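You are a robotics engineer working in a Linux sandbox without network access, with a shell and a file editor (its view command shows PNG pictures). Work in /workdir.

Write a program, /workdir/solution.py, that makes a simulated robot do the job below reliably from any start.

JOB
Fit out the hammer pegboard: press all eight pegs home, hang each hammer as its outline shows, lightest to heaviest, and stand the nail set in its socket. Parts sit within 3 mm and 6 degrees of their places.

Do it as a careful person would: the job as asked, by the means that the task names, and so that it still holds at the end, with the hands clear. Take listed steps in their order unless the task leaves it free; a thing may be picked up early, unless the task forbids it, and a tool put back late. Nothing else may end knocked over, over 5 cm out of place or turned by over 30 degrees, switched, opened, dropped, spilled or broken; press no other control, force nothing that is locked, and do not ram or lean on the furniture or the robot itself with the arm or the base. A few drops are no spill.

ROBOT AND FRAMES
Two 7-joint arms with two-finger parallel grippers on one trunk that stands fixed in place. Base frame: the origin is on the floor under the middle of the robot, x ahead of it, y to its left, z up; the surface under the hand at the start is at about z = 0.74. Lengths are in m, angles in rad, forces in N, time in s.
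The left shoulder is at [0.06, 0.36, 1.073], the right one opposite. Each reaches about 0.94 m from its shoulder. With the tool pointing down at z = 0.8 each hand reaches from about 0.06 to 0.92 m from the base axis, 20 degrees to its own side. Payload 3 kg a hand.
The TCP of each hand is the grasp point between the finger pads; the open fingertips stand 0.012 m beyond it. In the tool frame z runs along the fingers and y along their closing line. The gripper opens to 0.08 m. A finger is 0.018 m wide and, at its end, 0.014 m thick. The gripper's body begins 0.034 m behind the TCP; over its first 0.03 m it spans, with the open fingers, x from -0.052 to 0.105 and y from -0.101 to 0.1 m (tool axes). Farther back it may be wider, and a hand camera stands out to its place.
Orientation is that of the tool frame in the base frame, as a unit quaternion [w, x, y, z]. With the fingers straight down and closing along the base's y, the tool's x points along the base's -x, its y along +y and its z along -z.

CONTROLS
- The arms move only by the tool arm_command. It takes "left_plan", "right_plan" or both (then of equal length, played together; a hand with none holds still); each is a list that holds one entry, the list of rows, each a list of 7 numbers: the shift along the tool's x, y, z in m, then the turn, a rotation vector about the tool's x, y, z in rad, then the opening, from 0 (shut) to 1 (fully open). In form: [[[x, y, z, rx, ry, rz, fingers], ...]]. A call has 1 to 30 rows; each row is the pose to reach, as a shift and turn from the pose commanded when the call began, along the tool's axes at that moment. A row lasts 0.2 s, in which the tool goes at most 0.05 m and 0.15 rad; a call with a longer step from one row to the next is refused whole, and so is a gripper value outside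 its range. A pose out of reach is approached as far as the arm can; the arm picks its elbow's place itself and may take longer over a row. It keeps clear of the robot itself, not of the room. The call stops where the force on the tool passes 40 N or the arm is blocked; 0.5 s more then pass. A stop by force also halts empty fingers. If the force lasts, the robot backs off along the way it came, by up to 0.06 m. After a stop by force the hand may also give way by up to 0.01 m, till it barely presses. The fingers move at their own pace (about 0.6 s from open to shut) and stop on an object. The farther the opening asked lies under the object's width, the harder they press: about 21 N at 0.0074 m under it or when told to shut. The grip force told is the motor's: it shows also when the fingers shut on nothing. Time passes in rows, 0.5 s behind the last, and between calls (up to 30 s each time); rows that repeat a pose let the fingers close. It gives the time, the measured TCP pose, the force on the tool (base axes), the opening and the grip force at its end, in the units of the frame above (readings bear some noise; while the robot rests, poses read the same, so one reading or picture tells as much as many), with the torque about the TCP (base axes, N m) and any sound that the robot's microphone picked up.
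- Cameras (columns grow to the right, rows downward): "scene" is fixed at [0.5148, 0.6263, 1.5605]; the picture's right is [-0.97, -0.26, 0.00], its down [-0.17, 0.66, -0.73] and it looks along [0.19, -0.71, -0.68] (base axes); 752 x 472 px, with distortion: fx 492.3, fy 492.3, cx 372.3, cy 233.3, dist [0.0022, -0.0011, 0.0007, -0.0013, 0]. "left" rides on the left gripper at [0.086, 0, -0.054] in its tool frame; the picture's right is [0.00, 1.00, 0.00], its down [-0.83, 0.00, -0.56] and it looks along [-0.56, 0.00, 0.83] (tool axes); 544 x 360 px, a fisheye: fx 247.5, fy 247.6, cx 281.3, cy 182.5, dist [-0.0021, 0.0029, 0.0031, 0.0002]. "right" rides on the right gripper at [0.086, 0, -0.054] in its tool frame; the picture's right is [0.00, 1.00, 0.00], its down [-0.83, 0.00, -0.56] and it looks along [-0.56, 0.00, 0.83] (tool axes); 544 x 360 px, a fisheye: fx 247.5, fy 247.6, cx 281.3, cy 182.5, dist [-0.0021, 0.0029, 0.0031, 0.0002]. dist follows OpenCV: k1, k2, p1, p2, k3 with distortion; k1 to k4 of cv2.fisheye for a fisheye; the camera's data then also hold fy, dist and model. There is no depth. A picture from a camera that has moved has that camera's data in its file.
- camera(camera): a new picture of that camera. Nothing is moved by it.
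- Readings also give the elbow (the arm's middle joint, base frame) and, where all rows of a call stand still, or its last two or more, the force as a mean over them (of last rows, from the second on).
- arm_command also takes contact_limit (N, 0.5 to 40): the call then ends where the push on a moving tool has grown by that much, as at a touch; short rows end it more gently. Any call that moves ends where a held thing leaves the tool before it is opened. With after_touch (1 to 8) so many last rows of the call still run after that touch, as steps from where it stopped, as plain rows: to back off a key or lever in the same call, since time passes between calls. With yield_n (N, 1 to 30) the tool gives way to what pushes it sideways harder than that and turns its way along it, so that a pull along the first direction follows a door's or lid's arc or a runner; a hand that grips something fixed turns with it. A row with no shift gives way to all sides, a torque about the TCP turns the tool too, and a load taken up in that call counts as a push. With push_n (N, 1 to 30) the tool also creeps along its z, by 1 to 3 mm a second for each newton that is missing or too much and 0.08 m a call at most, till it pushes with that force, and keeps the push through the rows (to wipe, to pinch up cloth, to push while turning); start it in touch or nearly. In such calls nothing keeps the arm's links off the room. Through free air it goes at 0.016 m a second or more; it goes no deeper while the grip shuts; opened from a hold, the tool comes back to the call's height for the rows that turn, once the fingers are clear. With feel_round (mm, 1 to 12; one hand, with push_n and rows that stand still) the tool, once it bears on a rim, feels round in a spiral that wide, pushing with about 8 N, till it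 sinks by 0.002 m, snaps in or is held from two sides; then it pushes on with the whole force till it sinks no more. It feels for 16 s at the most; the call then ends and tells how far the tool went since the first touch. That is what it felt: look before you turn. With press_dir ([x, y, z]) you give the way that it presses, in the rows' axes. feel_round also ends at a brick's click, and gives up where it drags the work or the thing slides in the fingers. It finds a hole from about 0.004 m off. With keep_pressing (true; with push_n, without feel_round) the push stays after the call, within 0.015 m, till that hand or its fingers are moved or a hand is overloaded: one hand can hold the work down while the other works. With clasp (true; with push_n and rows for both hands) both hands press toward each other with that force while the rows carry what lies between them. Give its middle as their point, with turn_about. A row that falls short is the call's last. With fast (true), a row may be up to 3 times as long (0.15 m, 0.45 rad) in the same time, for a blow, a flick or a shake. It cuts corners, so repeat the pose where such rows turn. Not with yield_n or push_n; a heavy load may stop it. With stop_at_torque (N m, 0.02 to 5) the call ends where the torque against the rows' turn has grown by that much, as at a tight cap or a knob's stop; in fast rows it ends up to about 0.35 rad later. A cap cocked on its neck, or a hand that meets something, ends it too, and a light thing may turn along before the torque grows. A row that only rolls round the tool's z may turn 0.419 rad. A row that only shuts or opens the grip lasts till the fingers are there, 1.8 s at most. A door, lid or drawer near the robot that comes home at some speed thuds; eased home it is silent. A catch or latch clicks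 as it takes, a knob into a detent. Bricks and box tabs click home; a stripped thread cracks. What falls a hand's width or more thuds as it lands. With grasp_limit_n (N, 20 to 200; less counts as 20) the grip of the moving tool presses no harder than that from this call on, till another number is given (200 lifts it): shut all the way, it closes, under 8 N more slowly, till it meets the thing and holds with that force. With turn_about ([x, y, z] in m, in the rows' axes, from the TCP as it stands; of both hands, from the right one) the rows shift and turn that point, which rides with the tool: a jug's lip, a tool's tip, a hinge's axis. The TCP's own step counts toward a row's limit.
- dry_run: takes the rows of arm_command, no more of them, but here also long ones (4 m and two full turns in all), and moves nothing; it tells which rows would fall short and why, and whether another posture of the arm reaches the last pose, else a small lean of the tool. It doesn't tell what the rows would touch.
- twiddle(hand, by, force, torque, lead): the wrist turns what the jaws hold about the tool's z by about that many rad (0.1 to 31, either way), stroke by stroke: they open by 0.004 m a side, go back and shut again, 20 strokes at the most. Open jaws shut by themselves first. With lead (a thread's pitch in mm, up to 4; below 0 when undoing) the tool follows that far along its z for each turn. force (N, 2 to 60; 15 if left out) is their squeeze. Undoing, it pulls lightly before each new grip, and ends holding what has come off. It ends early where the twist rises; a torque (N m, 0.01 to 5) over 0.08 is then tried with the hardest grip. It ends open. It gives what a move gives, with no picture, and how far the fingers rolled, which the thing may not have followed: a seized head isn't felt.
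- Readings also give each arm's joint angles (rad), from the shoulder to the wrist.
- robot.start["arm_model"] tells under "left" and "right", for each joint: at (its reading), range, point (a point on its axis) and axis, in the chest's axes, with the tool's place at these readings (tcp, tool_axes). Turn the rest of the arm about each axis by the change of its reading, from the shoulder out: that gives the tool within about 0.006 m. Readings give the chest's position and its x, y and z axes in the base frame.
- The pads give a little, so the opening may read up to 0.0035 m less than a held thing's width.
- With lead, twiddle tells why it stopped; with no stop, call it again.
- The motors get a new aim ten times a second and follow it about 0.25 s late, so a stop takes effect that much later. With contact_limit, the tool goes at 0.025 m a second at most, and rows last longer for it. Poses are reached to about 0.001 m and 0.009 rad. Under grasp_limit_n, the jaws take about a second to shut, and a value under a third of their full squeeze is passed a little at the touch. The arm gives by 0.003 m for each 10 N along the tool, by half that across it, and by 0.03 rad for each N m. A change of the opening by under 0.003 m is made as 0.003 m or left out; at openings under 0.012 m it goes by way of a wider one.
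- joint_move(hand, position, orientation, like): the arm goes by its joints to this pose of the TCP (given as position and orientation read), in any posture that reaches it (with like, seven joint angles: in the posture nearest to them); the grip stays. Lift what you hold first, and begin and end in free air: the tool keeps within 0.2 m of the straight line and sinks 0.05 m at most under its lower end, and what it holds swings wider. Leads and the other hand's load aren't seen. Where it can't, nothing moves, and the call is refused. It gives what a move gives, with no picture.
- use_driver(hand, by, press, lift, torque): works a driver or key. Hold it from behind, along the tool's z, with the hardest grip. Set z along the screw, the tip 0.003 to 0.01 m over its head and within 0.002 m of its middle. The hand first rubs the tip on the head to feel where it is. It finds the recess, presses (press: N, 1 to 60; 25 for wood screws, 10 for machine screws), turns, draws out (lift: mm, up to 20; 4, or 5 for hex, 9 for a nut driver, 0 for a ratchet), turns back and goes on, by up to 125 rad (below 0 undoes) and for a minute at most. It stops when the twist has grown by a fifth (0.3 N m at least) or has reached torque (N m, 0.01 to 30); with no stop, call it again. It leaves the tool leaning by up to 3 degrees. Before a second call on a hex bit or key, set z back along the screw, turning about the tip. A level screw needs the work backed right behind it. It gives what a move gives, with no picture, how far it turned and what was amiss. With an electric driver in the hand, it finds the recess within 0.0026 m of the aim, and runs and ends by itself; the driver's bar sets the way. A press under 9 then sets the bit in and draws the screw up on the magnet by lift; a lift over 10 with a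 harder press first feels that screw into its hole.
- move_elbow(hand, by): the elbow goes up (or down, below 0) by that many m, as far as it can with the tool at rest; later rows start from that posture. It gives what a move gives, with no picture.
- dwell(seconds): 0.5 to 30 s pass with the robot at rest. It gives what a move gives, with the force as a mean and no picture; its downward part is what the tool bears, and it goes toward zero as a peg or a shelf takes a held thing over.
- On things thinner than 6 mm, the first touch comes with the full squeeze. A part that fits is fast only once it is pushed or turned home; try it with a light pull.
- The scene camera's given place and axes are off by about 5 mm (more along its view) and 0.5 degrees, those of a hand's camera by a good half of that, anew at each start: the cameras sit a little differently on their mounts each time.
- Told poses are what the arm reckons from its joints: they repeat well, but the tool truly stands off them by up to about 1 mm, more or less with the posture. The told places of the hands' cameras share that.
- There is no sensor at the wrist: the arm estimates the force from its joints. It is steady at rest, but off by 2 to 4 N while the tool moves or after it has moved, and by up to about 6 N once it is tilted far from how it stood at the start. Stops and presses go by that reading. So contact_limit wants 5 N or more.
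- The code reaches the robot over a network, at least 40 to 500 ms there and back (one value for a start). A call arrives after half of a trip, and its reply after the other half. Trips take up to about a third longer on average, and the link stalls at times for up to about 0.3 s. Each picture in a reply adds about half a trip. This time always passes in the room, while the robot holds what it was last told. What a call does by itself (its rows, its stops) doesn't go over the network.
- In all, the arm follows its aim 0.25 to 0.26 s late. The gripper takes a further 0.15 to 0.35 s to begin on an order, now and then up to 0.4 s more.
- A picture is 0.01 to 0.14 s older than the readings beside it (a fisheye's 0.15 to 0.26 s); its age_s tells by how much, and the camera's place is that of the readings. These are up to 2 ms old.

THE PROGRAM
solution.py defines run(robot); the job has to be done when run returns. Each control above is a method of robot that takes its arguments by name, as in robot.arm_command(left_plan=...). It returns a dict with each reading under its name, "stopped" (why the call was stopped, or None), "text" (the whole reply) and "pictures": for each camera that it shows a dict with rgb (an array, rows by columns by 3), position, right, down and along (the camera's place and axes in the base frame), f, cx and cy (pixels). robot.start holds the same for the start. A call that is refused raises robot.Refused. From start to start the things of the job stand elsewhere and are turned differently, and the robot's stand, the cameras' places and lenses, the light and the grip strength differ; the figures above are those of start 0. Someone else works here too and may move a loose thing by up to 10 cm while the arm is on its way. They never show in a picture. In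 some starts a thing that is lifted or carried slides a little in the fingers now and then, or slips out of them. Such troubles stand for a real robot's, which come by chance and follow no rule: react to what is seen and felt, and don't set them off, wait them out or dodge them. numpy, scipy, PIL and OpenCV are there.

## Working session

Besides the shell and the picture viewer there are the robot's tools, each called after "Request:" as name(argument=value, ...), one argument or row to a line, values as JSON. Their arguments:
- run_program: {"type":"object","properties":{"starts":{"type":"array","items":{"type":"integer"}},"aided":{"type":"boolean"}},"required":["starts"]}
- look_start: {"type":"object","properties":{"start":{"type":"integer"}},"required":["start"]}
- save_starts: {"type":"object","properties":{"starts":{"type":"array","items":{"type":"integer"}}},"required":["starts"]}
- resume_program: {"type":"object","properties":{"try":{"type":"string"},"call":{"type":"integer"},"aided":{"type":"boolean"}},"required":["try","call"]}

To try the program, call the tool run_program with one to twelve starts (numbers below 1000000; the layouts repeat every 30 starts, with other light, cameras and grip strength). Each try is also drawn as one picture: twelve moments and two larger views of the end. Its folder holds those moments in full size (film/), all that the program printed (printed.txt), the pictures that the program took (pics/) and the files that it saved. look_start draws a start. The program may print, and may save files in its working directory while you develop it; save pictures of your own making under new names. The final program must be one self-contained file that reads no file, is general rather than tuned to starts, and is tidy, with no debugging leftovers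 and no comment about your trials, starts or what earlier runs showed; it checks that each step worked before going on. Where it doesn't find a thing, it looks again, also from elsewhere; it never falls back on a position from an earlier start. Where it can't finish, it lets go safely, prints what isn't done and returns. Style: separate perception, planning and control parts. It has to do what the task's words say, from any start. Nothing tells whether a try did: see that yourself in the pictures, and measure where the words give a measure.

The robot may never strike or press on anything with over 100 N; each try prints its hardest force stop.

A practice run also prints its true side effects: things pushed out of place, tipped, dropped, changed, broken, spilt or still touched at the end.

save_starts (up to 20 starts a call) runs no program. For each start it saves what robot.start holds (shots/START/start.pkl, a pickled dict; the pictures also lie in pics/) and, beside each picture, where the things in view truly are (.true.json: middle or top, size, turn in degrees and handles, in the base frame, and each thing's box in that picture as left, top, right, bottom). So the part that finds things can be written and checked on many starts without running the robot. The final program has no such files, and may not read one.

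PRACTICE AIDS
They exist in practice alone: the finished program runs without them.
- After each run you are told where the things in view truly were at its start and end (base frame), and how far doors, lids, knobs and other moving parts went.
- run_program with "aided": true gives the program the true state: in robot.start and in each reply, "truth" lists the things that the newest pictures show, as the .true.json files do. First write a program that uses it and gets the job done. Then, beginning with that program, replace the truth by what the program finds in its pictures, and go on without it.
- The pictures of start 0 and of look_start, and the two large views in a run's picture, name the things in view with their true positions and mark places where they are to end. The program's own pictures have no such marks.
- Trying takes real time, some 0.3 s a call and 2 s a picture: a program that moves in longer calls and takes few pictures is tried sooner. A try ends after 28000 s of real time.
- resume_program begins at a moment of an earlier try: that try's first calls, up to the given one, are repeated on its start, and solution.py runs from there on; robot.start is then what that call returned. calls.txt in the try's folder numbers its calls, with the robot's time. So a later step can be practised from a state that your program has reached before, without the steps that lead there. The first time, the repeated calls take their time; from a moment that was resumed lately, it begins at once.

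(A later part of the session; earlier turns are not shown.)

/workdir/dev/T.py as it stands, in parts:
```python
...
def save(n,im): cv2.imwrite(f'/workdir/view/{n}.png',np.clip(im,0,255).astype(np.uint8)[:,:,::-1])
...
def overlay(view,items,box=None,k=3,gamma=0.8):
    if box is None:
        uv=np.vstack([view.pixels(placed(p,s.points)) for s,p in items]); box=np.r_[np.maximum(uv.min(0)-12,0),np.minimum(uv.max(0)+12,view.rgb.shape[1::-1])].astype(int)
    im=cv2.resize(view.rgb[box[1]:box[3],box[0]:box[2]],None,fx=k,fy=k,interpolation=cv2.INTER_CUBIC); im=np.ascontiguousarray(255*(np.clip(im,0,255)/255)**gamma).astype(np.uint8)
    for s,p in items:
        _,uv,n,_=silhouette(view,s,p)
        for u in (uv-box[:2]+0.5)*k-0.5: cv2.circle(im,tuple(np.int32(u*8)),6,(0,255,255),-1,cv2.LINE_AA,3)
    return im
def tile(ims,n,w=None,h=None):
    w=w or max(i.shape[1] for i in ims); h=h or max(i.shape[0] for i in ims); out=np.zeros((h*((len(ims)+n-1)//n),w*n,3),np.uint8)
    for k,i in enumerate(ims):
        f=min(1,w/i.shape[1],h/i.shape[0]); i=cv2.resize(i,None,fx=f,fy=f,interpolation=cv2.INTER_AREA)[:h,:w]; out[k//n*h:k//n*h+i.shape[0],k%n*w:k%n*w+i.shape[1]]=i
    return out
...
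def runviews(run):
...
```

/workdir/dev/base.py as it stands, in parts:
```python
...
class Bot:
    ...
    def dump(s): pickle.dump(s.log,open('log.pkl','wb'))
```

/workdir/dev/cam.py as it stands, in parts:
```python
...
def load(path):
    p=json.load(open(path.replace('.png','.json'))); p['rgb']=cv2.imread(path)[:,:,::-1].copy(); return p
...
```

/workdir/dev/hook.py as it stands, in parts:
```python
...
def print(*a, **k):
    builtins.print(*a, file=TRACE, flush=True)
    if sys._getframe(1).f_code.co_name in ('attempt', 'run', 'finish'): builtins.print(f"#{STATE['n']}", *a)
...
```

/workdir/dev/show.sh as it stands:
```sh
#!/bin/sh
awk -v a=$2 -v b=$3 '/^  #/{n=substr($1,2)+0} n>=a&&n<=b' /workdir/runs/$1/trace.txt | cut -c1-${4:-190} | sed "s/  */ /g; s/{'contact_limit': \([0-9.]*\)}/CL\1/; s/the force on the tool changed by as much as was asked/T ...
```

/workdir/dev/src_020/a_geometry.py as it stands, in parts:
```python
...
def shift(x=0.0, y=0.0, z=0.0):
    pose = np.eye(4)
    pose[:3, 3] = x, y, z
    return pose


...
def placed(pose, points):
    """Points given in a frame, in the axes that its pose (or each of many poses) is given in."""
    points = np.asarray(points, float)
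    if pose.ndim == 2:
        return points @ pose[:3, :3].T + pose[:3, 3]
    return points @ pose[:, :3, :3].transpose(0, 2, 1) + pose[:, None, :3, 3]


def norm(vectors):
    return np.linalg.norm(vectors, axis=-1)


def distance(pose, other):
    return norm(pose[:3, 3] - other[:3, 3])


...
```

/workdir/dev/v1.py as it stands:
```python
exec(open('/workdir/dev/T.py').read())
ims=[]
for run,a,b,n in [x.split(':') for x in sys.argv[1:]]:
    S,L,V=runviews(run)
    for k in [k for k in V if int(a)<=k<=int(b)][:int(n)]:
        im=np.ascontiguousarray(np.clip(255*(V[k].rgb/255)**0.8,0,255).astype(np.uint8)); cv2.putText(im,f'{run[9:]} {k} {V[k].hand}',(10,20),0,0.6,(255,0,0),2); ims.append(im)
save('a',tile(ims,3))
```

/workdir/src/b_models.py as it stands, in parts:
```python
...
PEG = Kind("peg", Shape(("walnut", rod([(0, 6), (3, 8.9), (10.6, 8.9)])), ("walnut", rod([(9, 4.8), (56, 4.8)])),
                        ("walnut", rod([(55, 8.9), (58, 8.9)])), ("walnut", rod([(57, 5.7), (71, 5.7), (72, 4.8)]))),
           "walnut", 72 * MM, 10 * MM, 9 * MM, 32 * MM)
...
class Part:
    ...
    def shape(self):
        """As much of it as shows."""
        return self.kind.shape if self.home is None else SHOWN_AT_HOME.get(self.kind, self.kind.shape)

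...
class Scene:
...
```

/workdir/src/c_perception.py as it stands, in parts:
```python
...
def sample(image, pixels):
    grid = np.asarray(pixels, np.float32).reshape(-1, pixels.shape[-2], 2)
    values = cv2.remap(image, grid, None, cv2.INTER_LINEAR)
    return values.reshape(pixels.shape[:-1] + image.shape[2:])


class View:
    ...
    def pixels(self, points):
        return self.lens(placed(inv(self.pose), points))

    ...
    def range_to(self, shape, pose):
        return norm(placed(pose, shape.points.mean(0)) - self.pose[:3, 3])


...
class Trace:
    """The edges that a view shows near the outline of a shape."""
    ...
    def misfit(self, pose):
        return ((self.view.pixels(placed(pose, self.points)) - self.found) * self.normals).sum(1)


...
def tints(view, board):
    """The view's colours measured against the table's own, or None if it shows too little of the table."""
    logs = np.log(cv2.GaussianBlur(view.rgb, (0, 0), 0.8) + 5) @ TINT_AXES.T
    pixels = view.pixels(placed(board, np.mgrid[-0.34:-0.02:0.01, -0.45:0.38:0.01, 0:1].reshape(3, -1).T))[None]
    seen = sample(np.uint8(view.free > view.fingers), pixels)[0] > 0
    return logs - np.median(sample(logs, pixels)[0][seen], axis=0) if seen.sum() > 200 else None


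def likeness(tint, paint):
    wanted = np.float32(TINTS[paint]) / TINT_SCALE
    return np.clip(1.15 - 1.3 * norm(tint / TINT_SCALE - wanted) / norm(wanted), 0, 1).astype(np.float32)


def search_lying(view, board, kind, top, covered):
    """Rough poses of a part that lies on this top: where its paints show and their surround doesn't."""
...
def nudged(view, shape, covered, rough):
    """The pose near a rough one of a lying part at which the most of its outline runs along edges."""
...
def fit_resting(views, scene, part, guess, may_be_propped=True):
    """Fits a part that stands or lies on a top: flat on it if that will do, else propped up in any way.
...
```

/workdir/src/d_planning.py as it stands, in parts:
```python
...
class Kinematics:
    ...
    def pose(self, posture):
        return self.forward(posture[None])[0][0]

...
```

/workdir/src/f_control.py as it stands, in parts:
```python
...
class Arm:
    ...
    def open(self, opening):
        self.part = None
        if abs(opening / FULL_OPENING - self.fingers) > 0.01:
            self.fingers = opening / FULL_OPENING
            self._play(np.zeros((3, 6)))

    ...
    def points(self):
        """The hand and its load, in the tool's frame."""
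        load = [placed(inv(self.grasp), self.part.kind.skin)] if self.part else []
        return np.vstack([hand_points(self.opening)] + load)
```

Request:
run_program(
  starts=[0,3,7,10],
  aided=true,
)

```text
start 0: the program ran to its end; ended at 1228 s after 582 calls; force stops 21, the hardest at 59 N; side effects: none; picture: runs/022_start0/film.png
truly, at the start (base frame, m): yellow tack hammer middle [0.656, -0.193, 0.748], turned -102.0 degrees; green curved claw hammer middle [0.729, -0.333, 0.751], turned -87.0 degrees; black straight claw hammer middle [0.695, 0.205, 0.752], turned -90.0 degrees; white cross peen hammer middle [0.75, 0.038, 0.753], turned -85.0 degrees; nail set middle [0.684, -0.434, 0.756], turned -90.0 degrees; hammer peg middle [0.622, -0.041, 0.782], turned -90.0 degrees; hammer peg middle [0.622, -0.089, 0.782], turned -90.0 degrees; hammer peg middle [0.664, -0.041, 0.782], turned -90.0 degrees; hammer peg middle [0.664, -0.089, 0.782], turned -90.0 degrees; hammer peg middle [0.706, -0.041, 0.782], turned -90.0 degrees; hammer peg middle [0.706, -0.089, 0.782], turned -90.0 degrees; hammer peg middle [0.748, -0.041, 0.782], turned -90.0 degrees; hammer peg middle [0.748, -0.089, 0.782], turned -90.0 degrees
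truly, at the end (base frame, m): yellow tack hammer middle [0.856, 0.14, 0.917], turned -90.0 degrees; green curved claw hammer middle [0.856, 0.021, 0.903], turned -92.0 degrees; black straight claw hammer middle [0.639, -0.068, 0.77], turned -90.0 degrees; white cross peen hammer middle [0.75, 0.038, 0.753], turned -85.0 degrees; nail set middle [0.685, -0.442, 0.747], turned -31.0 degrees; hammer peg middle [0.848, 0.156, 1.008], turned 90.0 degrees; hammer peg middle [0.848, 0.114, 1.008], turned 128.0 degrees; hammer peg middle [0.848, 0.045, 1.004], turned 90.0 degrees; hammer peg middle [0.664, -0.089, 0.782], turned -102.0 degrees; hammer peg middle [0.848, -0.001, 1.0], turned -83.0 degrees; hammer peg middle [0.848, -0.093, 1.001], turned -165.0 degrees; hammer peg middle [0.848, -0.219, 0.992], turned -90.0 degrees; hammer peg middle [0.848, -0.143, 1.008], turned 91.0 degrees
 tool passed its limit at 45 N (the readings are from after the stop); the commanded pose is now the measured one)
#499 12 oz straight claw hammer: the right hand fell short of its aim (stopped in row 2 (right hand): the force on the tool passed its limit at 40 N (the readings are from after the stop); the commanded pose is now the measured one)
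#504 12 oz straight claw hammer: the right hand fell short of its aim (stopped in row 2 (right hand): the force on the tool passed its limit at 40 N (the readings are from after the stop); the commanded pose is now the measured one)
#509 12 oz straight claw hammer: the right hand fell short of its aim (stopped in row 2 (right hand): the force on the tool passed its limit at 40 N (the readings are from after the stop); the commanded pose is now the measured one)
#514 12 oz straight claw hammer: the right hand fell short of its aim (stopped in row 2 (right hand): the force on the tool passed its limit at 44 N (the readings are from after the stop); the commanded pose is now the measured one)
#519 12 oz straight claw hammer: the right hand fell short of its aim (stopped in row 2 (right hand): the force on the tool passed its limit at 40 N (the readings are from after the stop); the commanded pose is now the measured one)
#524 12 oz straight claw hammer: the right hand fell short of its aim (stopped in row 2 (right hand): the force on the tool passed its limit at 43 N (the readings are from after the stop); the commanded pose is now the measured one)
#529 12 oz straight claw hammer: the right hand fell short of its aim (stopped in row 2 (right hand): the force on the tool passed its limit at 45 N (the readings are from after the stop); the commanded pose is now the measured one)
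#534 12 oz straight claw hammer: the right hand fell short of its aim (stopped in row 2 (right hand): the force on the tool passed its limit at 45 N (the readings are from after the stop); the commanded pose is now the measured one)
#541 nail set: no grasp takes it home
#544 nail set: no grasp takes it home
#547 nail set: no grasp takes it home
#550 nail set: no grasp takes it home
#553 nail set: no grasp takes it home
#556 nail set: no grasp takes it home
#559 nail set: no grasp takes it home
#562 nail set: no grasp takes it home
#565 nail set: no grasp takes it home
#568 nail set: no grasp takes it home
#582 Not done: peg 8 from the left, 12 oz straight claw hammer, 16 oz cross peen hammer, nail set.
#582 calls 582 t 1227.5 cpu 298.898654187

start 3: the program ran to its end; ended at 1283 s after 571 calls; force stops 0; side effects: hb peg7 on the floor; picture: runs/022_start3/film.png
truly, at the start (base frame, m): yellow tack hammer middle [0.665, -0.128, 0.748], turned -97.0 degrees; green curved claw hammer middle [0.704, -0.27, 0.751], turned -94.0 degrees; black straight claw hammer middle [0.674, 0.234, 0.752], turned -94.0 degrees; white cross peen hammer middle [0.655, 0.098, 0.753], turned -88.0 degrees; nail set middle [0.684, -0.384, 0.756], turned -90.0 degrees; hammer peg middle [0.622, 0.009, 0.782], turned -90.0 degrees; hammer peg middle [0.622, -0.039, 0.782], turned -90.0 degrees; hammer peg middle [0.664, 0.009, 0.782], turned -90.0 degrees; hammer peg middle [0.664, -0.039, 0.782], turned -90.0 degrees; hammer peg middle [0.706, 0.009, 0.782], turned -90.0 degrees; hammer peg middle [0.706, -0.039, 0.782], turned -90.0 degrees; hammer peg middle [0.748, 0.009, 0.782], turned -90.0 degrees; hammer peg middle [0.748, -0.039, 0.782], turned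 -90.0 degrees
truly, at the end (base frame, m): yellow tack hammer middle [0.856, 0.188, 0.917], turned -90.0 degrees; green curved claw hammer middle [0.853, 0.071, 0.905], turned -91.0 degrees; black straight claw hammer middle [0.853, -0.071, 0.901], turned -89.0 degrees; white cross peen hammer middle [0.655, 0.098, 0.753], turned -88.0 degrees; nail set middle [0.672, -0.412, 0.745], turned -8.0 degrees; hammer peg middle [0.848, 0.164, 1.008], turned 89.0 degrees; hammer peg middle [0.848, 0.206, 1.008], turned -90.0 degrees; hammer peg middle [0.848, 0.095, 1.006], turned 90.0 degrees; hammer peg middle [0.848, 0.049, 1.001], turned 90.0 degrees; hammer peg middle [0.848, -0.044, 1.001], turned 90.0 degrees; hammer peg middle [0.848, -0.093, 1.007], turned 33.0 degrees; hammer peg middle [0.848, -0.169, 0.992], turned -90.0 degrees
#210 DROP walnut [-321.  -34.  218.]
#213 peg 8 from the left: it slipped out of the fingers
#222 peg 8 from the left: no grasp takes it home
#228 peg 8 from the left: things lie otherwise than they did
#233 peg 8 from the left: no grasp takes it home
#236 peg 8 from the left: no grasp takes it home
#241 peg 8 from the left: things lie otherwise than they did
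#246 peg 8 from the left: no grasp takes it home
#252 peg 8 from the left: no grasp takes it home
#261 peg 8 from the left: the fingers didn't close on it
#270 peg 8 from the left: the fingers didn't close on it
#318 lay green 
#393 DROP red [-137. -369.   96.]
#396 nail set: it slipped out of the fingers
#403 nail set: no grasp takes it home
#406 nail set: no grasp takes it home
#409 nail set: no grasp takes it home
#412 nail set: no grasp takes it home
#415 nail set: no grasp takes it home
#418 nail set: no grasp takes it home
#421 nail set: no grasp takes it home
#424 nail set: no grasp takes it home
#427 nail set: no grasp takes it home
#448 peg 8 from the left: the fingers didn't close on it
#457 peg 8 from the left: the fingers didn't close on it
#466 peg 8 from the left: the fingers didn't close on it
#475 peg 8 from the left: the fingers didn't close on it
#484 peg 8 from the left: the fingers didn't close on it
#493 peg 8 from the left: the fingers didn't close on it
#502 peg 8 from the left: the fingers didn't close on it
#507 peg 8 from the left: things lie otherwise than they did
#514 peg 8 from the left: no grasp takes it home
#522 peg 8 from the left: it is not where it was
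#530 nail set: no grasp takes it home
#533 nail set: no grasp takes it home
#536 nail set: no grasp takes it home
#539 nail set: no grasp takes it home
#542 nail set: no grasp takes it home
#545 nail set: no grasp takes it home
#548 nail set: no grasp takes it home
#551 nail set: no grasp takes it home
#554 nail set: no grasp takes it home
#557 nail set: no grasp takes it home
#571 Not done: peg 8 from the left, 16 oz cross peen hammer, nail set.
#571 calls 571 t 1283.3 cpu 379.656444504

start 7: the program ran to its end; ended at 1197 s after 616 calls; force stops 0; side effects: none; picture: runs/022_start7/film.png
truly, at the start (base frame, m): yellow tack hammer middle [0.671, -0.143, 0.748], turned -85.0 degrees; green curved claw hammer middle [0.697, -0.284, 0.751], turned -80.0 degrees; black straight claw hammer middle [0.71, 0.289, 0.752], turned -83.0 degrees; white cross peen hammer middle [0.693, 0.098, 0.753], turned -101.0 degrees; nail set middle [0.684, -0.384, 0.756], turned -90.0 degrees; hammer peg middle [0.622, 0.009, 0.782], turned -90.0 degrees; hammer peg middle [0.622, -0.039, 0.782], turned -90.0 degrees; hammer peg middle [0.664, 0.009, 0.782], turned -90.0 degrees; hammer peg middle [0.664, -0.039, 0.782], turned -90.0 degrees; hammer peg middle [0.706, 0.009, 0.782], turned -90.0 degrees; hammer peg middle [0.706, -0.039, 0.782], turned -90.0 degrees; hammer peg middle [0.748, 0.009, 0.782], turned -90.0 degrees; hammer peg middle [0.748, -0.039, 0.782], turned -90.0 degrees
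truly, at the end (base frame, m): yellow tack hammer middle [0.856, 0.189, 0.917], turned -90.0 degrees; green curved claw hammer middle [0.697, -0.284, 0.751], turned -80.0 degrees; black straight claw hammer middle [0.853, -0.071, 0.901], turned -90.0 degrees; white cross peen hammer middle [0.693, 0.098, 0.753], turned -101.0 degrees; nail set middle [0.733, -0.476, 0.745], turned -2.0 degrees; hammer peg middle [0.848, 0.206, 1.008], turned 90.0 degrees; hammer peg middle [0.726, -0.238, 0.749], turned 74.0 degrees; hammer peg middle [0.848, 0.095, 1.006], turned 91.0 degrees; hammer peg middle [0.848, 0.048, 1.001], turned 90.0 degrees; hammer peg middle [0.848, -0.044, 1.001], turned -87.0 degrees; hammer peg middle [0.848, -0.093, 1.007], turned 16.0 degrees; hammer peg middle [0.848, 0.164, 1.008], turned 90.0 degrees; hammer peg middle [0.848, -0.169, 0.992], turned -90.0 degrees
 fingers met something on their way
#364 8 oz curved claw hammer: the fingers met something on their way
#371 8 oz curved claw hammer: the fingers met something on their way
#378 8 oz curved claw hammer: the fingers met something on their way
#385 8 oz curved claw hammer: the fingers met something on their way
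#392 8 oz curved claw hammer: the fingers met something on their way
#439 DROP red [-132. -331.  125.]
#442 nail set: it slipped out of the fingers
#458 nail set: no grasp takes it home
#461 nail set: no grasp takes it home
#464 nail set: no grasp takes it home
#467 nail set: no grasp takes it home
#470 nail set: no grasp takes it home
#473 nail set: no grasp takes it home
#476 nail set: no grasp takes it home
#479 nail set: no grasp takes it home
#482 nail set: no grasp takes it home
#494 peg 8 from the left: no grasp takes it home
#494 peg 8 from the left: no grasp takes it home
#494 peg 8 from the left: no grasp takes it home
#494 peg 8 from the left: no grasp takes it home
#494 peg 8 from the left: no grasp takes it home
#494 peg 8 from the left: no grasp takes it home
#494 peg 8 from the left: no grasp takes it home
#494 peg 8 from the left: no grasp takes it home
#494 peg 8 from the left: no grasp takes it home
#494 peg 8 from the left: no grasp takes it home
#503 8 oz curved claw hammer: the fingers met something on their way
#510 8 oz curved claw hammer: the fingers met something on their way
#517 8 oz curved claw hammer: the fingers met something on their way
#524 8 oz curved claw hammer: the fingers met something on their way
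#531 8 oz curved claw hammer: the fingers met something on their way
#539 8 oz curved claw hammer: the fingers met something on their way
#546 8 oz curved claw hammer: the fingers met something on their way
#553 8 oz curved claw hammer: the fingers met something on their way
#560 8 oz curved claw hammer: the fingers met something on their way
#567 8 oz curved claw hammer: the fingers met something on their way
#575 nail set: no grasp takes it home
#578 nail set: no grasp takes it home
#581 nail set: no grasp takes it home
#584 nail set: no grasp takes it home
#587 nail set: no grasp takes it home
#590 nail set: no grasp takes it home
#593 nail set: no grasp takes it home
#596 nail set: no grasp takes it home
#599 nail set: no grasp takes it home
#602 nail set: no grasp takes it home
#616 Not done: peg 8 from the left, 8 oz curved claw hammer, 16 oz cross peen hammer, nail set.
#616 calls 616 t 1197.2 cpu 326.157296255

start 10: the program ran to its end; ended at 1140 s after 612 calls; force stops 0; side effects: none; picture: runs/022_start10/film.png
truly, at the start (base frame, m): yellow tack hammer middle [0.724, -0.162, 0.748], turned -92.0 degrees; green curved claw hammer middle [0.705, -0.301, 0.751], turned -86.0 degrees; black straight claw hammer middle [0.693, 0.279, 0.752], turned -94.0 degrees; white cross peen hammer middle [0.666, 0.112, 0.753], turned -81.0 degrees; nail set middle [0.684, -0.384, 0.756], turned -90.0 degrees; hammer peg middle [0.622, 0.009, 0.782], turned -90.0 degrees; hammer peg middle [0.622, -0.039, 0.782], turned -90.0 degrees; hammer peg middle [0.664, 0.009, 0.782], turned -90.0 degrees; hammer peg middle [0.664, -0.039, 0.782], turned -90.0 degrees; hammer peg middle [0.706, 0.009, 0.782], turned -90.0 degrees; hammer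 peg middle [0.706, -0.039, 0.782], turned -90.0 degrees; hammer peg middle [0.748, 0.009, 0.782], turned -90.0 degrees; hammer peg middle [0.748, -0.039, 0.782], turned -90.0 degrees
truly, at the end (base frame, m): yellow tack hammer middle [0.856, 0.189, 0.917], turned -90.0 degrees; green curved claw hammer middle [0.853, 0.071, 0.905], turned -90.0 degrees; black straight claw hammer middle [0.855, -0.072, 0.9], turned -90.0 degrees; white cross peen hammer middle [0.851, -0.194, 0.909], turned -89.0 degrees; nail set middle [0.839, -0.259, 0.877], turned 180.0 degrees; hammer peg middle [0.848, 0.164, 1.008], turned 90.0 degrees; hammer peg middle [0.848, 0.206, 1.008], turned -90.0 degrees; hammer peg middle [0.848, 0.095, 1.006], turned 90.0 degrees; hammer peg middle [0.848, 0.049, 1.001], turned 90.0 degrees; hammer peg middle [0.848, -0.044, 1.0], turned 89.0 degrees; hammer peg middle [0.848, -0.093, 1.007], turned -6.0 degrees; hammer peg middle [0.848, -0.169, 0.991], turned -88.0 degrees; hammer peg middle [0.848, -0.215, 0.991], turned -90.0 degrees
#183 DROP walnut [-187.  -94.  253.]
#186 peg 7 from the left: it slipped out of the fingers
#230 peg 8 from the left: no grasp takes it home
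#243 lay walnut 
#262 lay walnut 
#284 DROP walnut [-169. -156.  231.]
#287 peg 8 from the left: it slipped out of the fingers
#304 lay walnut 
#350 lay yellow 
#404 lay green 
#510 DROP red [-134. -368.   96.]
#513 nail set: it slipped out of the fingers
#537 DROP red [-128. -311.  157.]
#540 nail set: it slipped out of the fingers
#559 lay red 
#612 Done: the pegs, the hammers and the nail set are home.
#612 calls 612 t 1140.4 cpu 105.461136971
```

```bash
cd /workdir && export OMP_NUM_THREADS=1 && cut -c1-130 runs/022_start0/printed.txt | uniq -f1 -c | head -40; cut -c1-130 runs/022_start7/printed.txt | uniq -f1 -c | head -12
```

```text
      1 #102 DROP walnut [-204.  -24.  163.]
      1 #105 peg 4 from the left: it slipped out of the fingers
     10 #218 peg 8 from the left: no grasp takes it home
      1 #277 lay green 
      1 #285 8 oz curved claw hammer: the right hand fell short of its aim (stopped in row 1 (right hand): the force on the tool passed it
      1 #295 8 oz curved claw hammer: the board doesn't show as it should
      1 #308 8 oz curved claw hammer: it doesn't sit right
      1 #346 lay black 
     10 #364 12 oz straight claw hammer: the right hand fell short of its aim (stopped in row 2 (right hand): the force on the tool passed
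      1 #427 DROP red [-134. -369.   96.]
      1 #430 nail set: it slipped out of the fingers
      9 #445 nail set: no grasp takes it home
     10 #481 peg 8 from the left: no grasp takes it home
     10 #489 12 oz straight claw hammer: the right hand fell short of its aim (stopped in row 2 (right hand): the force on the tool passed
     10 #541 nail set: no grasp takes it home
      1 #582 Not done: peg 8 from the left, 12 oz straight claw hammer, 16 oz cross peen hammer, nail set.
      1 #582 calls 582 t 1227.5 cpu 298.898654187
      1 #28 DROP walnut [-302.   37.  242.]
      1 #31 peg 1 from the left: it slipped out of the fingers
      2 #237 lay walnut 
      1 #279 DROP walnut [-169. -157.  231.]
      1 #282 peg 8 from the left: it slipped out of the fingers
      9 #288 peg 8 from the left: no grasp takes it home
     10 #329 8 oz curved claw hammer: the fingers met something on their way
      1 #439 DROP red [-132. -331.  125.]
      1 #442 nail set: it slipped out of the fingers
      9 #458 nail set: no grasp takes it home
     10 #494 peg 8 from the left: no grasp takes it home
     10 #503 8 oz curved claw hammer: the fingers met something on their way
```

```bash
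cd /workdir && export OMP_NUM_THREADS=1 && dev/show.sh 022_start0 103 116 150 | grep -v joint; dev/show.sh 022_start0 216 222 150 | grep -v joint | head -20;  dev/show.sh 022_start0 275 287 150; python3 dev/v1.py 022_start0:106:120:3 022_start0:218:222:1 022_start0:284:296:2
```

```text
 #103 t=219 arm_c l [664.4 -89.3 874.9] F[-0.8, 1.0, -0.4] o63.6 
 #104 t=222 arm_c l [664.4 -89.3 874.9] F[-0.8, 1.0, -0.3] o0.0 
peg 4 from the left: it slipped out of the fingers
search_resting walnut s=0.76 v=1.00 err [ 9.3 -33.2 -33. ] truth [658. -95. 786.] yaw -90.0 tilt 17 (1.4s)
seen 
update walnut FOUND err [ 9.3 -33.2 -33. ] truth [658. -95. 786.] yaw -90.0 tilt 17
plan_fetch left walnut cost 0.53 (1.6s)
 #110 t=234 arm_c l [686.4 74.7 974.1] F[-0.6, 0.2, -0.8] o26.0 
seen ['wa 0.86/1.00', 'ye 0.79/0.81', 'bl 0.79/0.08', 'wh 0.87/0.98']
update walnut [ 2.1 -0.5 -0. -0. 0. -0. ] err [ 1. -0.8 -0.2] truth [706. -41. 782.] yaw -90.0 tilt 0
gap 6.0
 #116 t=242 arm_c l [707.1 -42. 830. ] F[0.6, 2.0, 1.0] o26.0 
search_resting walnut s=0.64 v=1.00 err [ -90.4 -341.3 -241.6] truth [ 848. -219. 992.] yaw -90.0 tilt 90 (1.3s)
seen ['wa 0.27/1.00', 'ye 0.91/1.00']
update walnut [ 4. -49.6 -439.5 -21.8 -0. 0. ] err [ -90.4 -341.3 -241.6] truth [ 848. -219. 992.] yaw -90.0 tilt 90
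peg 8 from the left: no grasp takes it home
plan_fetch None (0.9s)
plan_relay None (2.6s)
best_choice None (0.6s)
best_choice None (2.0s)
search_resting walnut s=0.60 v=1.00 err [ -66.7 -403. -241.4] truth [ 848. -219. 992.] yaw -90.0 tilt 90 (0.6s)
seen ['wa 0.31/1.00', 're 0.97/1.00']
update walnut [ 0. 20.1 -134.7 -155.4 0. 0. ] err [ -66.7 -403. -241.4] truth [ 848. -219. 992.] yaw -90.0 tilt 90
peg 8 from the left: no grasp takes it home
plan_fetch None (0.8s)
plan_relay None (2.4s)
best_choice None (0.6s)
best_choice None (1.8s)
 #275 t=620 arm_c r [ 769.8 -328.9 764.4] F[1.6, -0.3, -2.1] o19.6 
 #276 t=623 arm_c r [ 727.8 -329. 773.1] F[2.4, -1.3, -2.2] o19.6 
 #277 t=625 arm_c r [ 728.4 -328.5 837.6] F[1.5, 0.0, -1.8] o19.6 
fit_held green s=0.73 v=0.19 moved [ 0.4 0.1 23. -0.2 0.1 3.8] err [19.8 2.4 -0.6] truth [ 679. -332. 832.] yaw -87.0 tilt 90 (1.7s)
 #280 t=631 arm_c r [ 703.9 -327.1 837.5] F[1.4, -0.6, -2.4] o19.6 
 #281 t=633 joint r [ 689. -196.1 837.1] F[1.3, 0.1, -2.9] o19.6 
 #282 t=634 joint r [674.3 -64.9 835.8] F[1.6, -0.1, -2.3] o19.6 
 #283 t=636 arm_c r [677.6 -64.7 806. ] F[8.5, 0.2, 11.9] o19.6 
 #284 t=637 arm_c r [677.4 -64.5 805.6] F[13.9, 0.1, 23.6] o19.6 
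 #285 t=638 arm_c r [678. -64.7 806.2] F[4.7, -0.7, 0.2] o19.6 the force on the tool passed its limit at 40 N (the readings are from after the stop
8 oz curved claw hammer: the right hand fell short of its aim (stopped in row 1 (right hand): the force on the tool passed its limit at 40 N (the read
 #286 t=640 arm_c r [672.3 -65.4 834.6] F[1.1, 0.0, -1.7] o19.6 
 #287 t=642 joint r [663.6 -51.5 875.2] F[1.1, 0.1, -2.1] o19.6 
```

View /workdir/view/a.png

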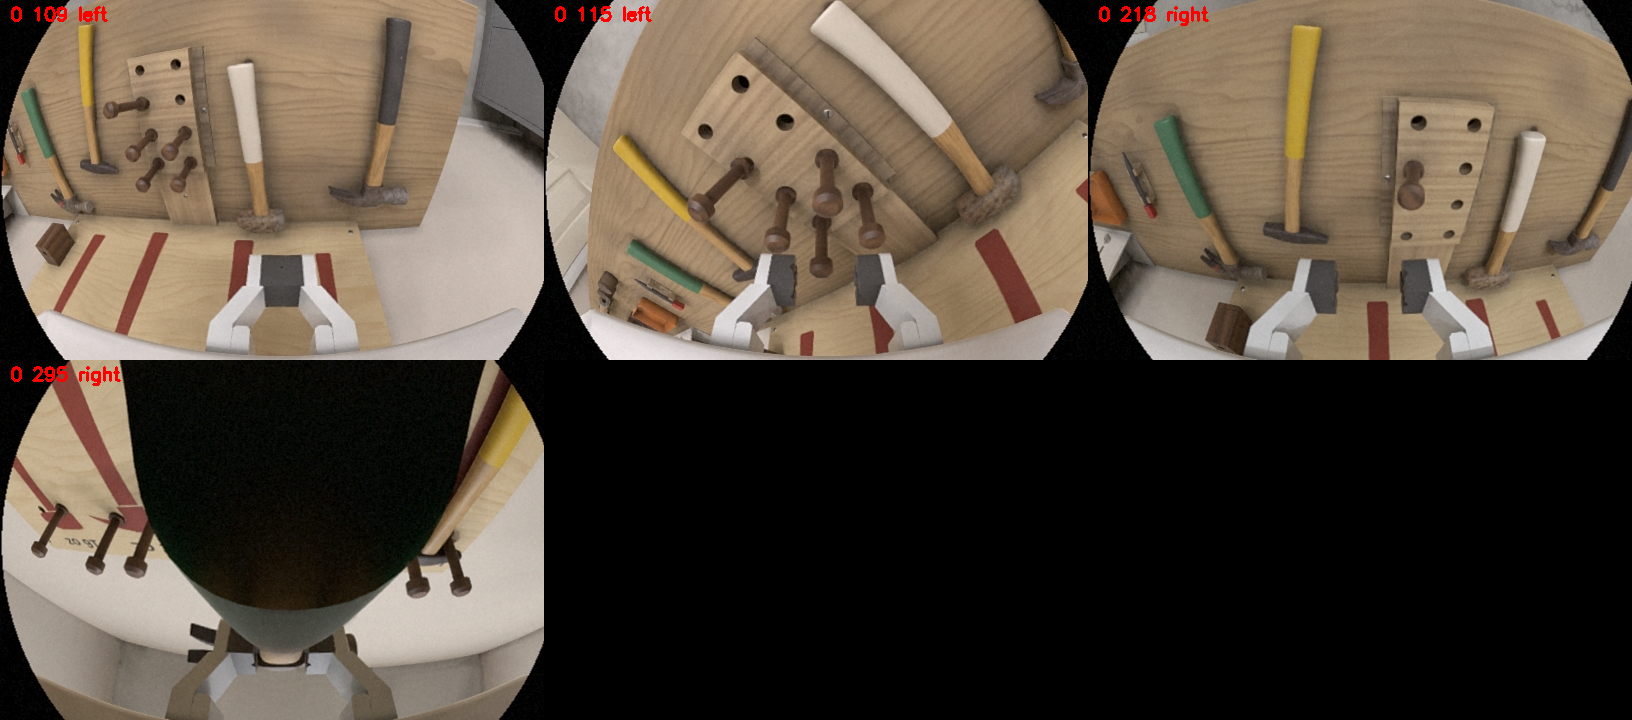

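```bash
cd /workdir && export OMP_NUM_THREADS=1 && dev/show.sh 022_start0 352 366 130 | grep -v joint; grep -h "search_resting walnut" runs/022_*/trace.txt | cut -c1-110 | sed 's/  */ /g' | awk '{print $3,$4,$6,$7,$8,$9,$NF}' | sort | uniq | awk '{printf "%s; ", $0}' | cut -c1-2500; python3 dev/v1.py 022_start0:360:364:1 022_start0:440:446:1 022_start3:400:404:1 022_start7:455:459:1 022_start7:286:292:1 022_start7:325:330:1 022_start3:255:262:1 022_start3:226:229:1 022_start3:215:223:1
```

```text
 #352 t=775 arm_c l [705.7 -65.3 797.4] F[-0.5, 0.4, -5.8] o21.6 
 #353 t=778 arm_c l [706. -64.7 791.7] F[0.2, 0.5, -1.9] o21.6 CL9.0 the force on the tool changed by as much a
 #354 t=779 arm_c l [705.7 -65.1 792.1] F[0.1, 0.5, 1.5] o43.6 
 #355 t=782 arm_c l [670.8 -64.2 835.1] F[0.6, 0.6, 0.0] o43.6 
plan_fetch right black cost 0.76 (0.4s)
seen ['bl 0.90/0.91', 'wh 0.95/0.54']
update black [-0. -0.6 -0.1 0.4 0. 0. ] err [0.8 1.3 0.1] truth [639. -68. 770.] yaw -90.0 tilt 89
gap 5.4
 #364 t=797 arm_c r [672.7 -65. 832.4] F[1.2, 0.3, 3.8] o42.8 the force on the tool passed its limit at 40 N (the readings are 
12 oz straight claw hammer: the right hand fell short of its aim (stopped in row 2 (right hand): the force on the tool passed its 
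 #365 t=798 arm_c r [668.8 -65.7 841.3] F[1.4, -1.1, 0.9] o42.8 
plan_fetch right black cost 0.55 (0.5s)
seen ['bl 0.91/0.91', 'wh 0.95/0.53']
update black [-0. 0.3 -0.1 -0.1 -0. -0. ] err [0.8 1.4 0.1] truth [639. -68. 770.] yaw -90.0 tilt 89
gap 5.4
s=0.41 v=1.00 [ -70. -397.6 -241.4] (0.; s=0.46 v=1.00 [-191.2 -25.3 -247.4] truth (1.5; s=0.47 v=0.44 [-179.6 42.3 -251.5] truth (0.6; s=0.51 v=1.00 [-156.6 -12.2 -247.5] truth (1.1; s=0.51 v=1.00 [-208.8 -26.2 -231.4] truth (1.1; s=0.53 v=1.00 [-193.2 -22. -248.5] truth (1.7; s=0.56 v=1.00 [-206.2 -23.3 -247.4] truth (1.4; s=0.57 v=1.00 [-167.2 36.7 -251.5] truth (1.4; s=0.58 v=1.00 [-206.5 -23.4 -247.4] truth (1.8; s=0.60 v=1.00 [ -66.7 -403. -241.4] (0.; s=0.60 v=1.00 [-130.4 13.3 -258.7] truth (1.; s=0.60 v=1.00 [-199. -22.1 -248.4] truth (1.4; s=0.61 v=1.00 [-206.8 -23.6 -247.4] truth (1.3; s=0.63 v=0.91 [-145.4 36.1 -251.6] truth (1.2; s=0.63 v=1.00 [ 6.8 -16. 0.7] (1.3s; s=0.64 v=1.00 [ -90.4 -341.3 -241.6] (1.; s=0.64 v=1.00 [-206. -23.5 -247.4] truth (1.1; s=0.64 v=1.00 [-206.7 -23.4 -247.4] truth (1.3; s=0.65 v=1.00 [-101.8 11.1 -258.8] truth (0.; s=0.66 v=0.92 [-145.4 36.3 -251.6] truth (1.3; s=0.69 v=1.00 [-107.4 -85.1 -242.6] truth (0.; s=0.69 v=1.00 [-129.1 -5.8 -248.6] truth (0.9; s=0.70 v=1.00 [ 0.4 -0.3 0.9] (1.3s); s=0.71 v=1.00 [-130.7 -6.4 -248.6] truth (0.9; s=0.73 v=1.00 [-205.7 -24.3 -251.4] truth (1.3; s=0.76 v=1.00 [ 9.3 -33.2 -33. (1.4s); s=0.79 v=0.57 [-128.7 -481.9 -241.2] truth (0.; s=0.85 v=0.55 [ -10. -407.3 0.6] (1; s=0.86 v=1.00 [-0.4 0.5 0.8] truth (0.8s); s=0.91 v=1.00 [-0.9 -0.4 0.8] truth (1.3s); s=0.99 v=1.00 [-1.3 0.1 1. ] (1.6s); 
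```

View /workdir/view/a.png

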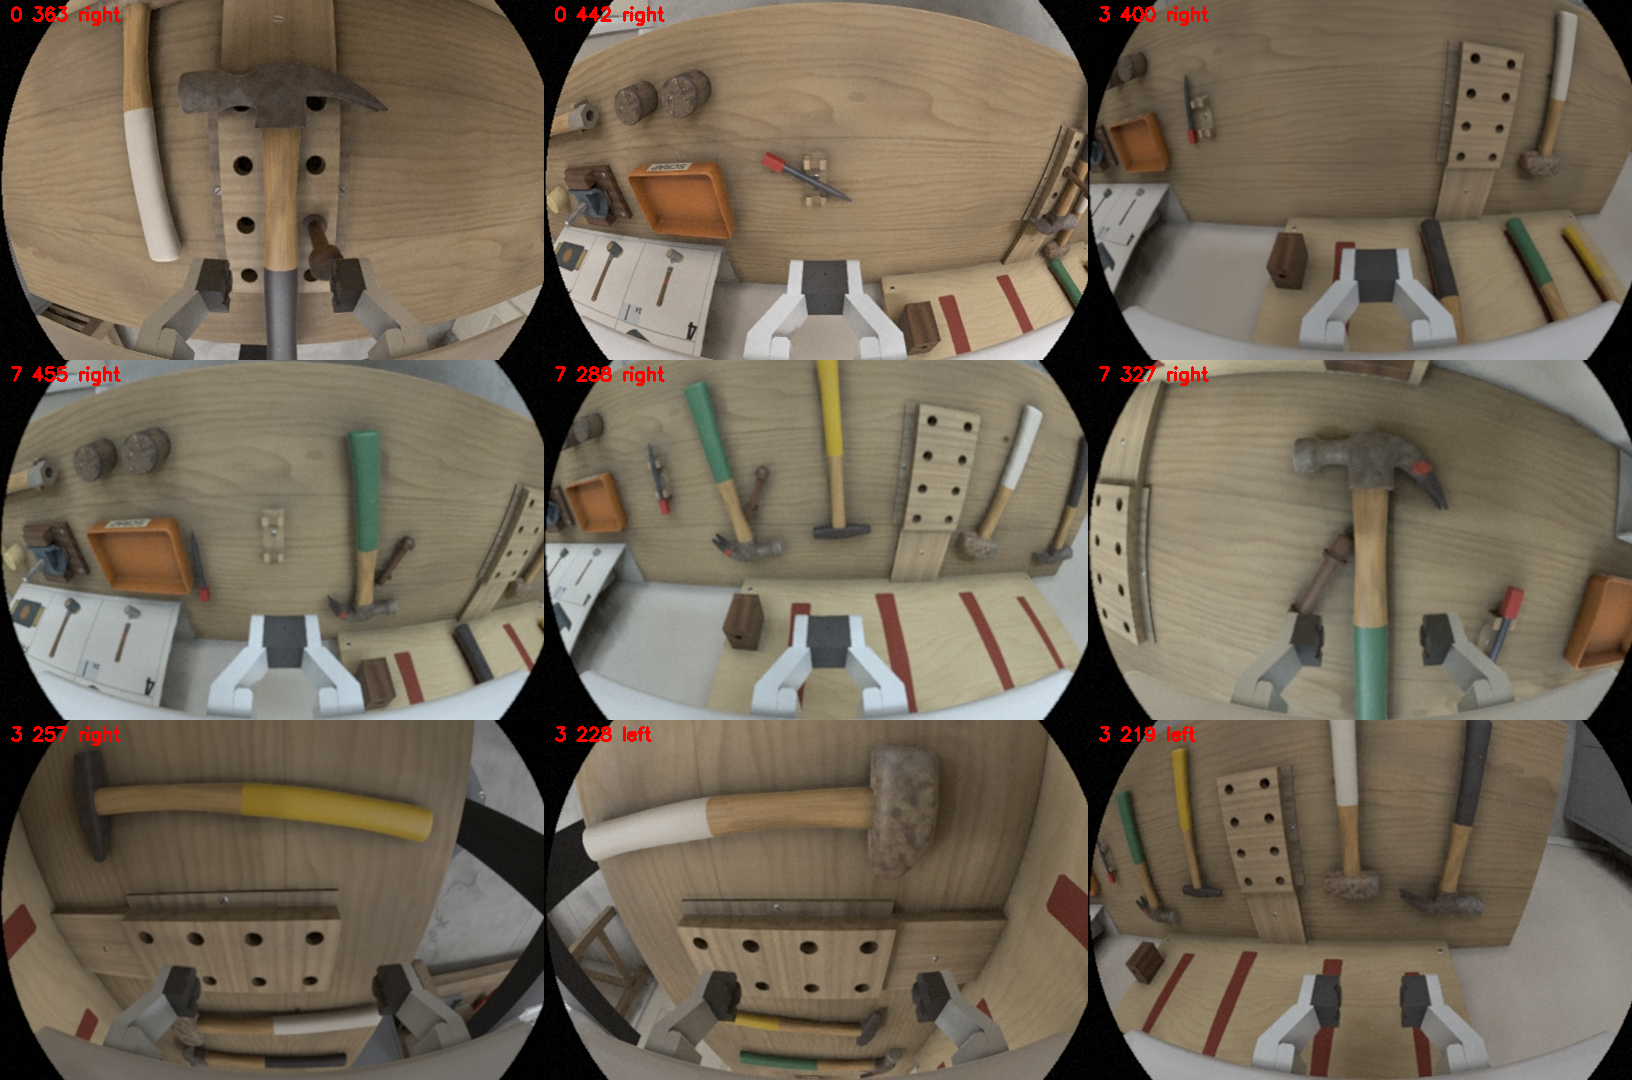

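```bash
cd /workdir && export OMP_NUM_THREADS=1 && cat > dev/z5.py <<'E'
exec(open('/workdir/dev/T.py').read())
def board_of(S):
    pegs=np.array([t['centre'] for t in S['truth'] if 'peg' in t['name'] and 'board' not in t['name']]); return shift(pegs[:,0].min()+0.248,(pegs[:,1].min()+pegs[:,1].max())/2,0.74)
def measures(v,pose,b):
    t=Trace(v,PEG.shape,v.fingers,pose,2.5); ok=t.strength*(np.abs(t.misfit(pose))<1.2)
    axis=np.diff(v.pixels(placed(pose,[(0,0,0),(0,0,-0.072)])),axis=0)[0]; axis/=norm(axis); w=np.abs(t.normals@axis)
    wide=np.hypot(t.points[:,0],t.points[:,1])>0.006
    tint=tints(v,b); like=-1
    if tint is not None:
        pts=placed(pose,np.outer(np.linspace(-0.003,-0.068,14),[0,0,1])); like=np.median(sample(likeness(tint,'walnut'),v.pixels(pts)[None]))
    return ok.mean(),(ok*w).sum()/w.sum(),ok[wide].mean() if wide.any() else 0,like
def job(run):
    S,L,V=runviews(run); b=board_of(S); out=[]; seen=[]
    keys=list(V); keys=[k for k in keys if k>30 and V[k].pose[2,2]<-0.5]
    for k in keys:
        v=V[k]
        if any(distance(v.pose,p)<0.01 for p in seen): continue
        seen.append(v.pose)
        T=np.array([t['centre'] for t in v.truth if 'peg' in t['name'] and 'board' not in t['name']]+[[0,0,0]])
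        part=Part(PEG); sc=Scene(b,[part])
        for top in ('table','rack'):
            for rough in search_lying(v,b,PEG,top,v.fingers):
                fs=[fit_resting([v],sc,part,g,False) for g in (rough,nudged(v,PEG.shape,v.fingers,rough))]; f=max(fs,key=lambda f:f.support)
                if f.visible<0.4 or f.support<0.45: continue
                e=norm(T-placed(f.pose,(0,0,-0.036))).min()
                out.append((run,k,e,v.range_to(PEG.shape,f.pose),f.visible,*measures(v,f.pose,b),f.pose))
    return out
if __name__=='__main__':
    from multiprocessing import Pool
    with Pool(2) as P: R=sum(P.map(job,[r.split('/')[-1] for r in sorted(glob.glob('/workdir/runs/02[12]_*'))],1),[])
    pickle.dump(R,open('/workdir/dev/z5.pkl','wb'))
    A=np.array([r[2:9] for r in R]); tr=A[:,0]<0.004; fa=A[:,0]>0.012; print(tr.sum(),fa.sum(),len(A))
    for name,m in (('support',A[:,3]),('across',A[:,4]),('wide',A[:,5]),('like',A[:,6]),('min',np.minimum(A[:,3],A[:,4])),('minw',np.minimum(A[:,3],A[:,5]))):
        print(name,'true',np.percentile(m[tr],[2,10,25,50]).round(2),'false',np.percentile(m[fa],[50,75,90,98,100]).round(2))
E
time python3 dev/z5.py
```

```text
76 550 669
support true [0.53 0.59 0.65 0.74] false [0.55 0.62 0.68 0.76 0.9 ]
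across true [0.49 0.56 0.61 0.77] false [0.51 0.6  0.68 0.8  0.93]
wide true [0.23 0.31 0.45 0.71] false [0.48 0.58 0.71 0.83 0.93]
like true [0.06 0.4  0.57 0.75] false [0.57 0.78 0.87 0.92 0.97]
min true [0.49 0.55 0.6  0.73] false [0.49 0.56 0.63 0.73 0.9 ]
minw true [0.23 0.31 0.45 0.69] false [0.47 0.55 0.62 0.72 0.86]
real	1m15.804s
user	2m10.629s
sys	0m11.247s
```

```bash
cd /workdir && export OMP_NUM_THREADS=1 && cat > dev/z6.py <<'E'
exec(open('/workdir/dev/T.py').read())
R=pickle.load(open('/workdir/dev/z5.pkl','rb')); VV={}
def view(r):
    if r[0] not in VV: VV[r[0]]=runviews(r[0])[2]
    return VV[r[0]][r[1]]
F=sorted([r for r in R if r[2]>0.012],key=lambda r:-r[5])[:120:5]; T=sorted([r for r in R if r[2]<0.004],key=lambda r:r[5])[:64:4]
ims=[]
for r in F+T:
    im=overlay(view(r),[(PEG.shape,r[9])],k=3); f=190/max(im.shape[:2]); im=cv2.resize(im,None,fx=f,fy=f); o=np.zeros((195,195,3),np.uint8); o[:im.shape[0],:im.shape[1]]=im
    cv2.putText(o,f"{'F' if r[2]>0.01 else 'T'} {r[5]:.2f} {r[6]:.2f} L{r[8]:.1f} r{r[3]:.2f}",(2,190),0,0.45,(255,255,0)); ims.append(o)
save('a',tile(ims,8))
E
python3 dev/z6.py
```

```text
(no output)
```

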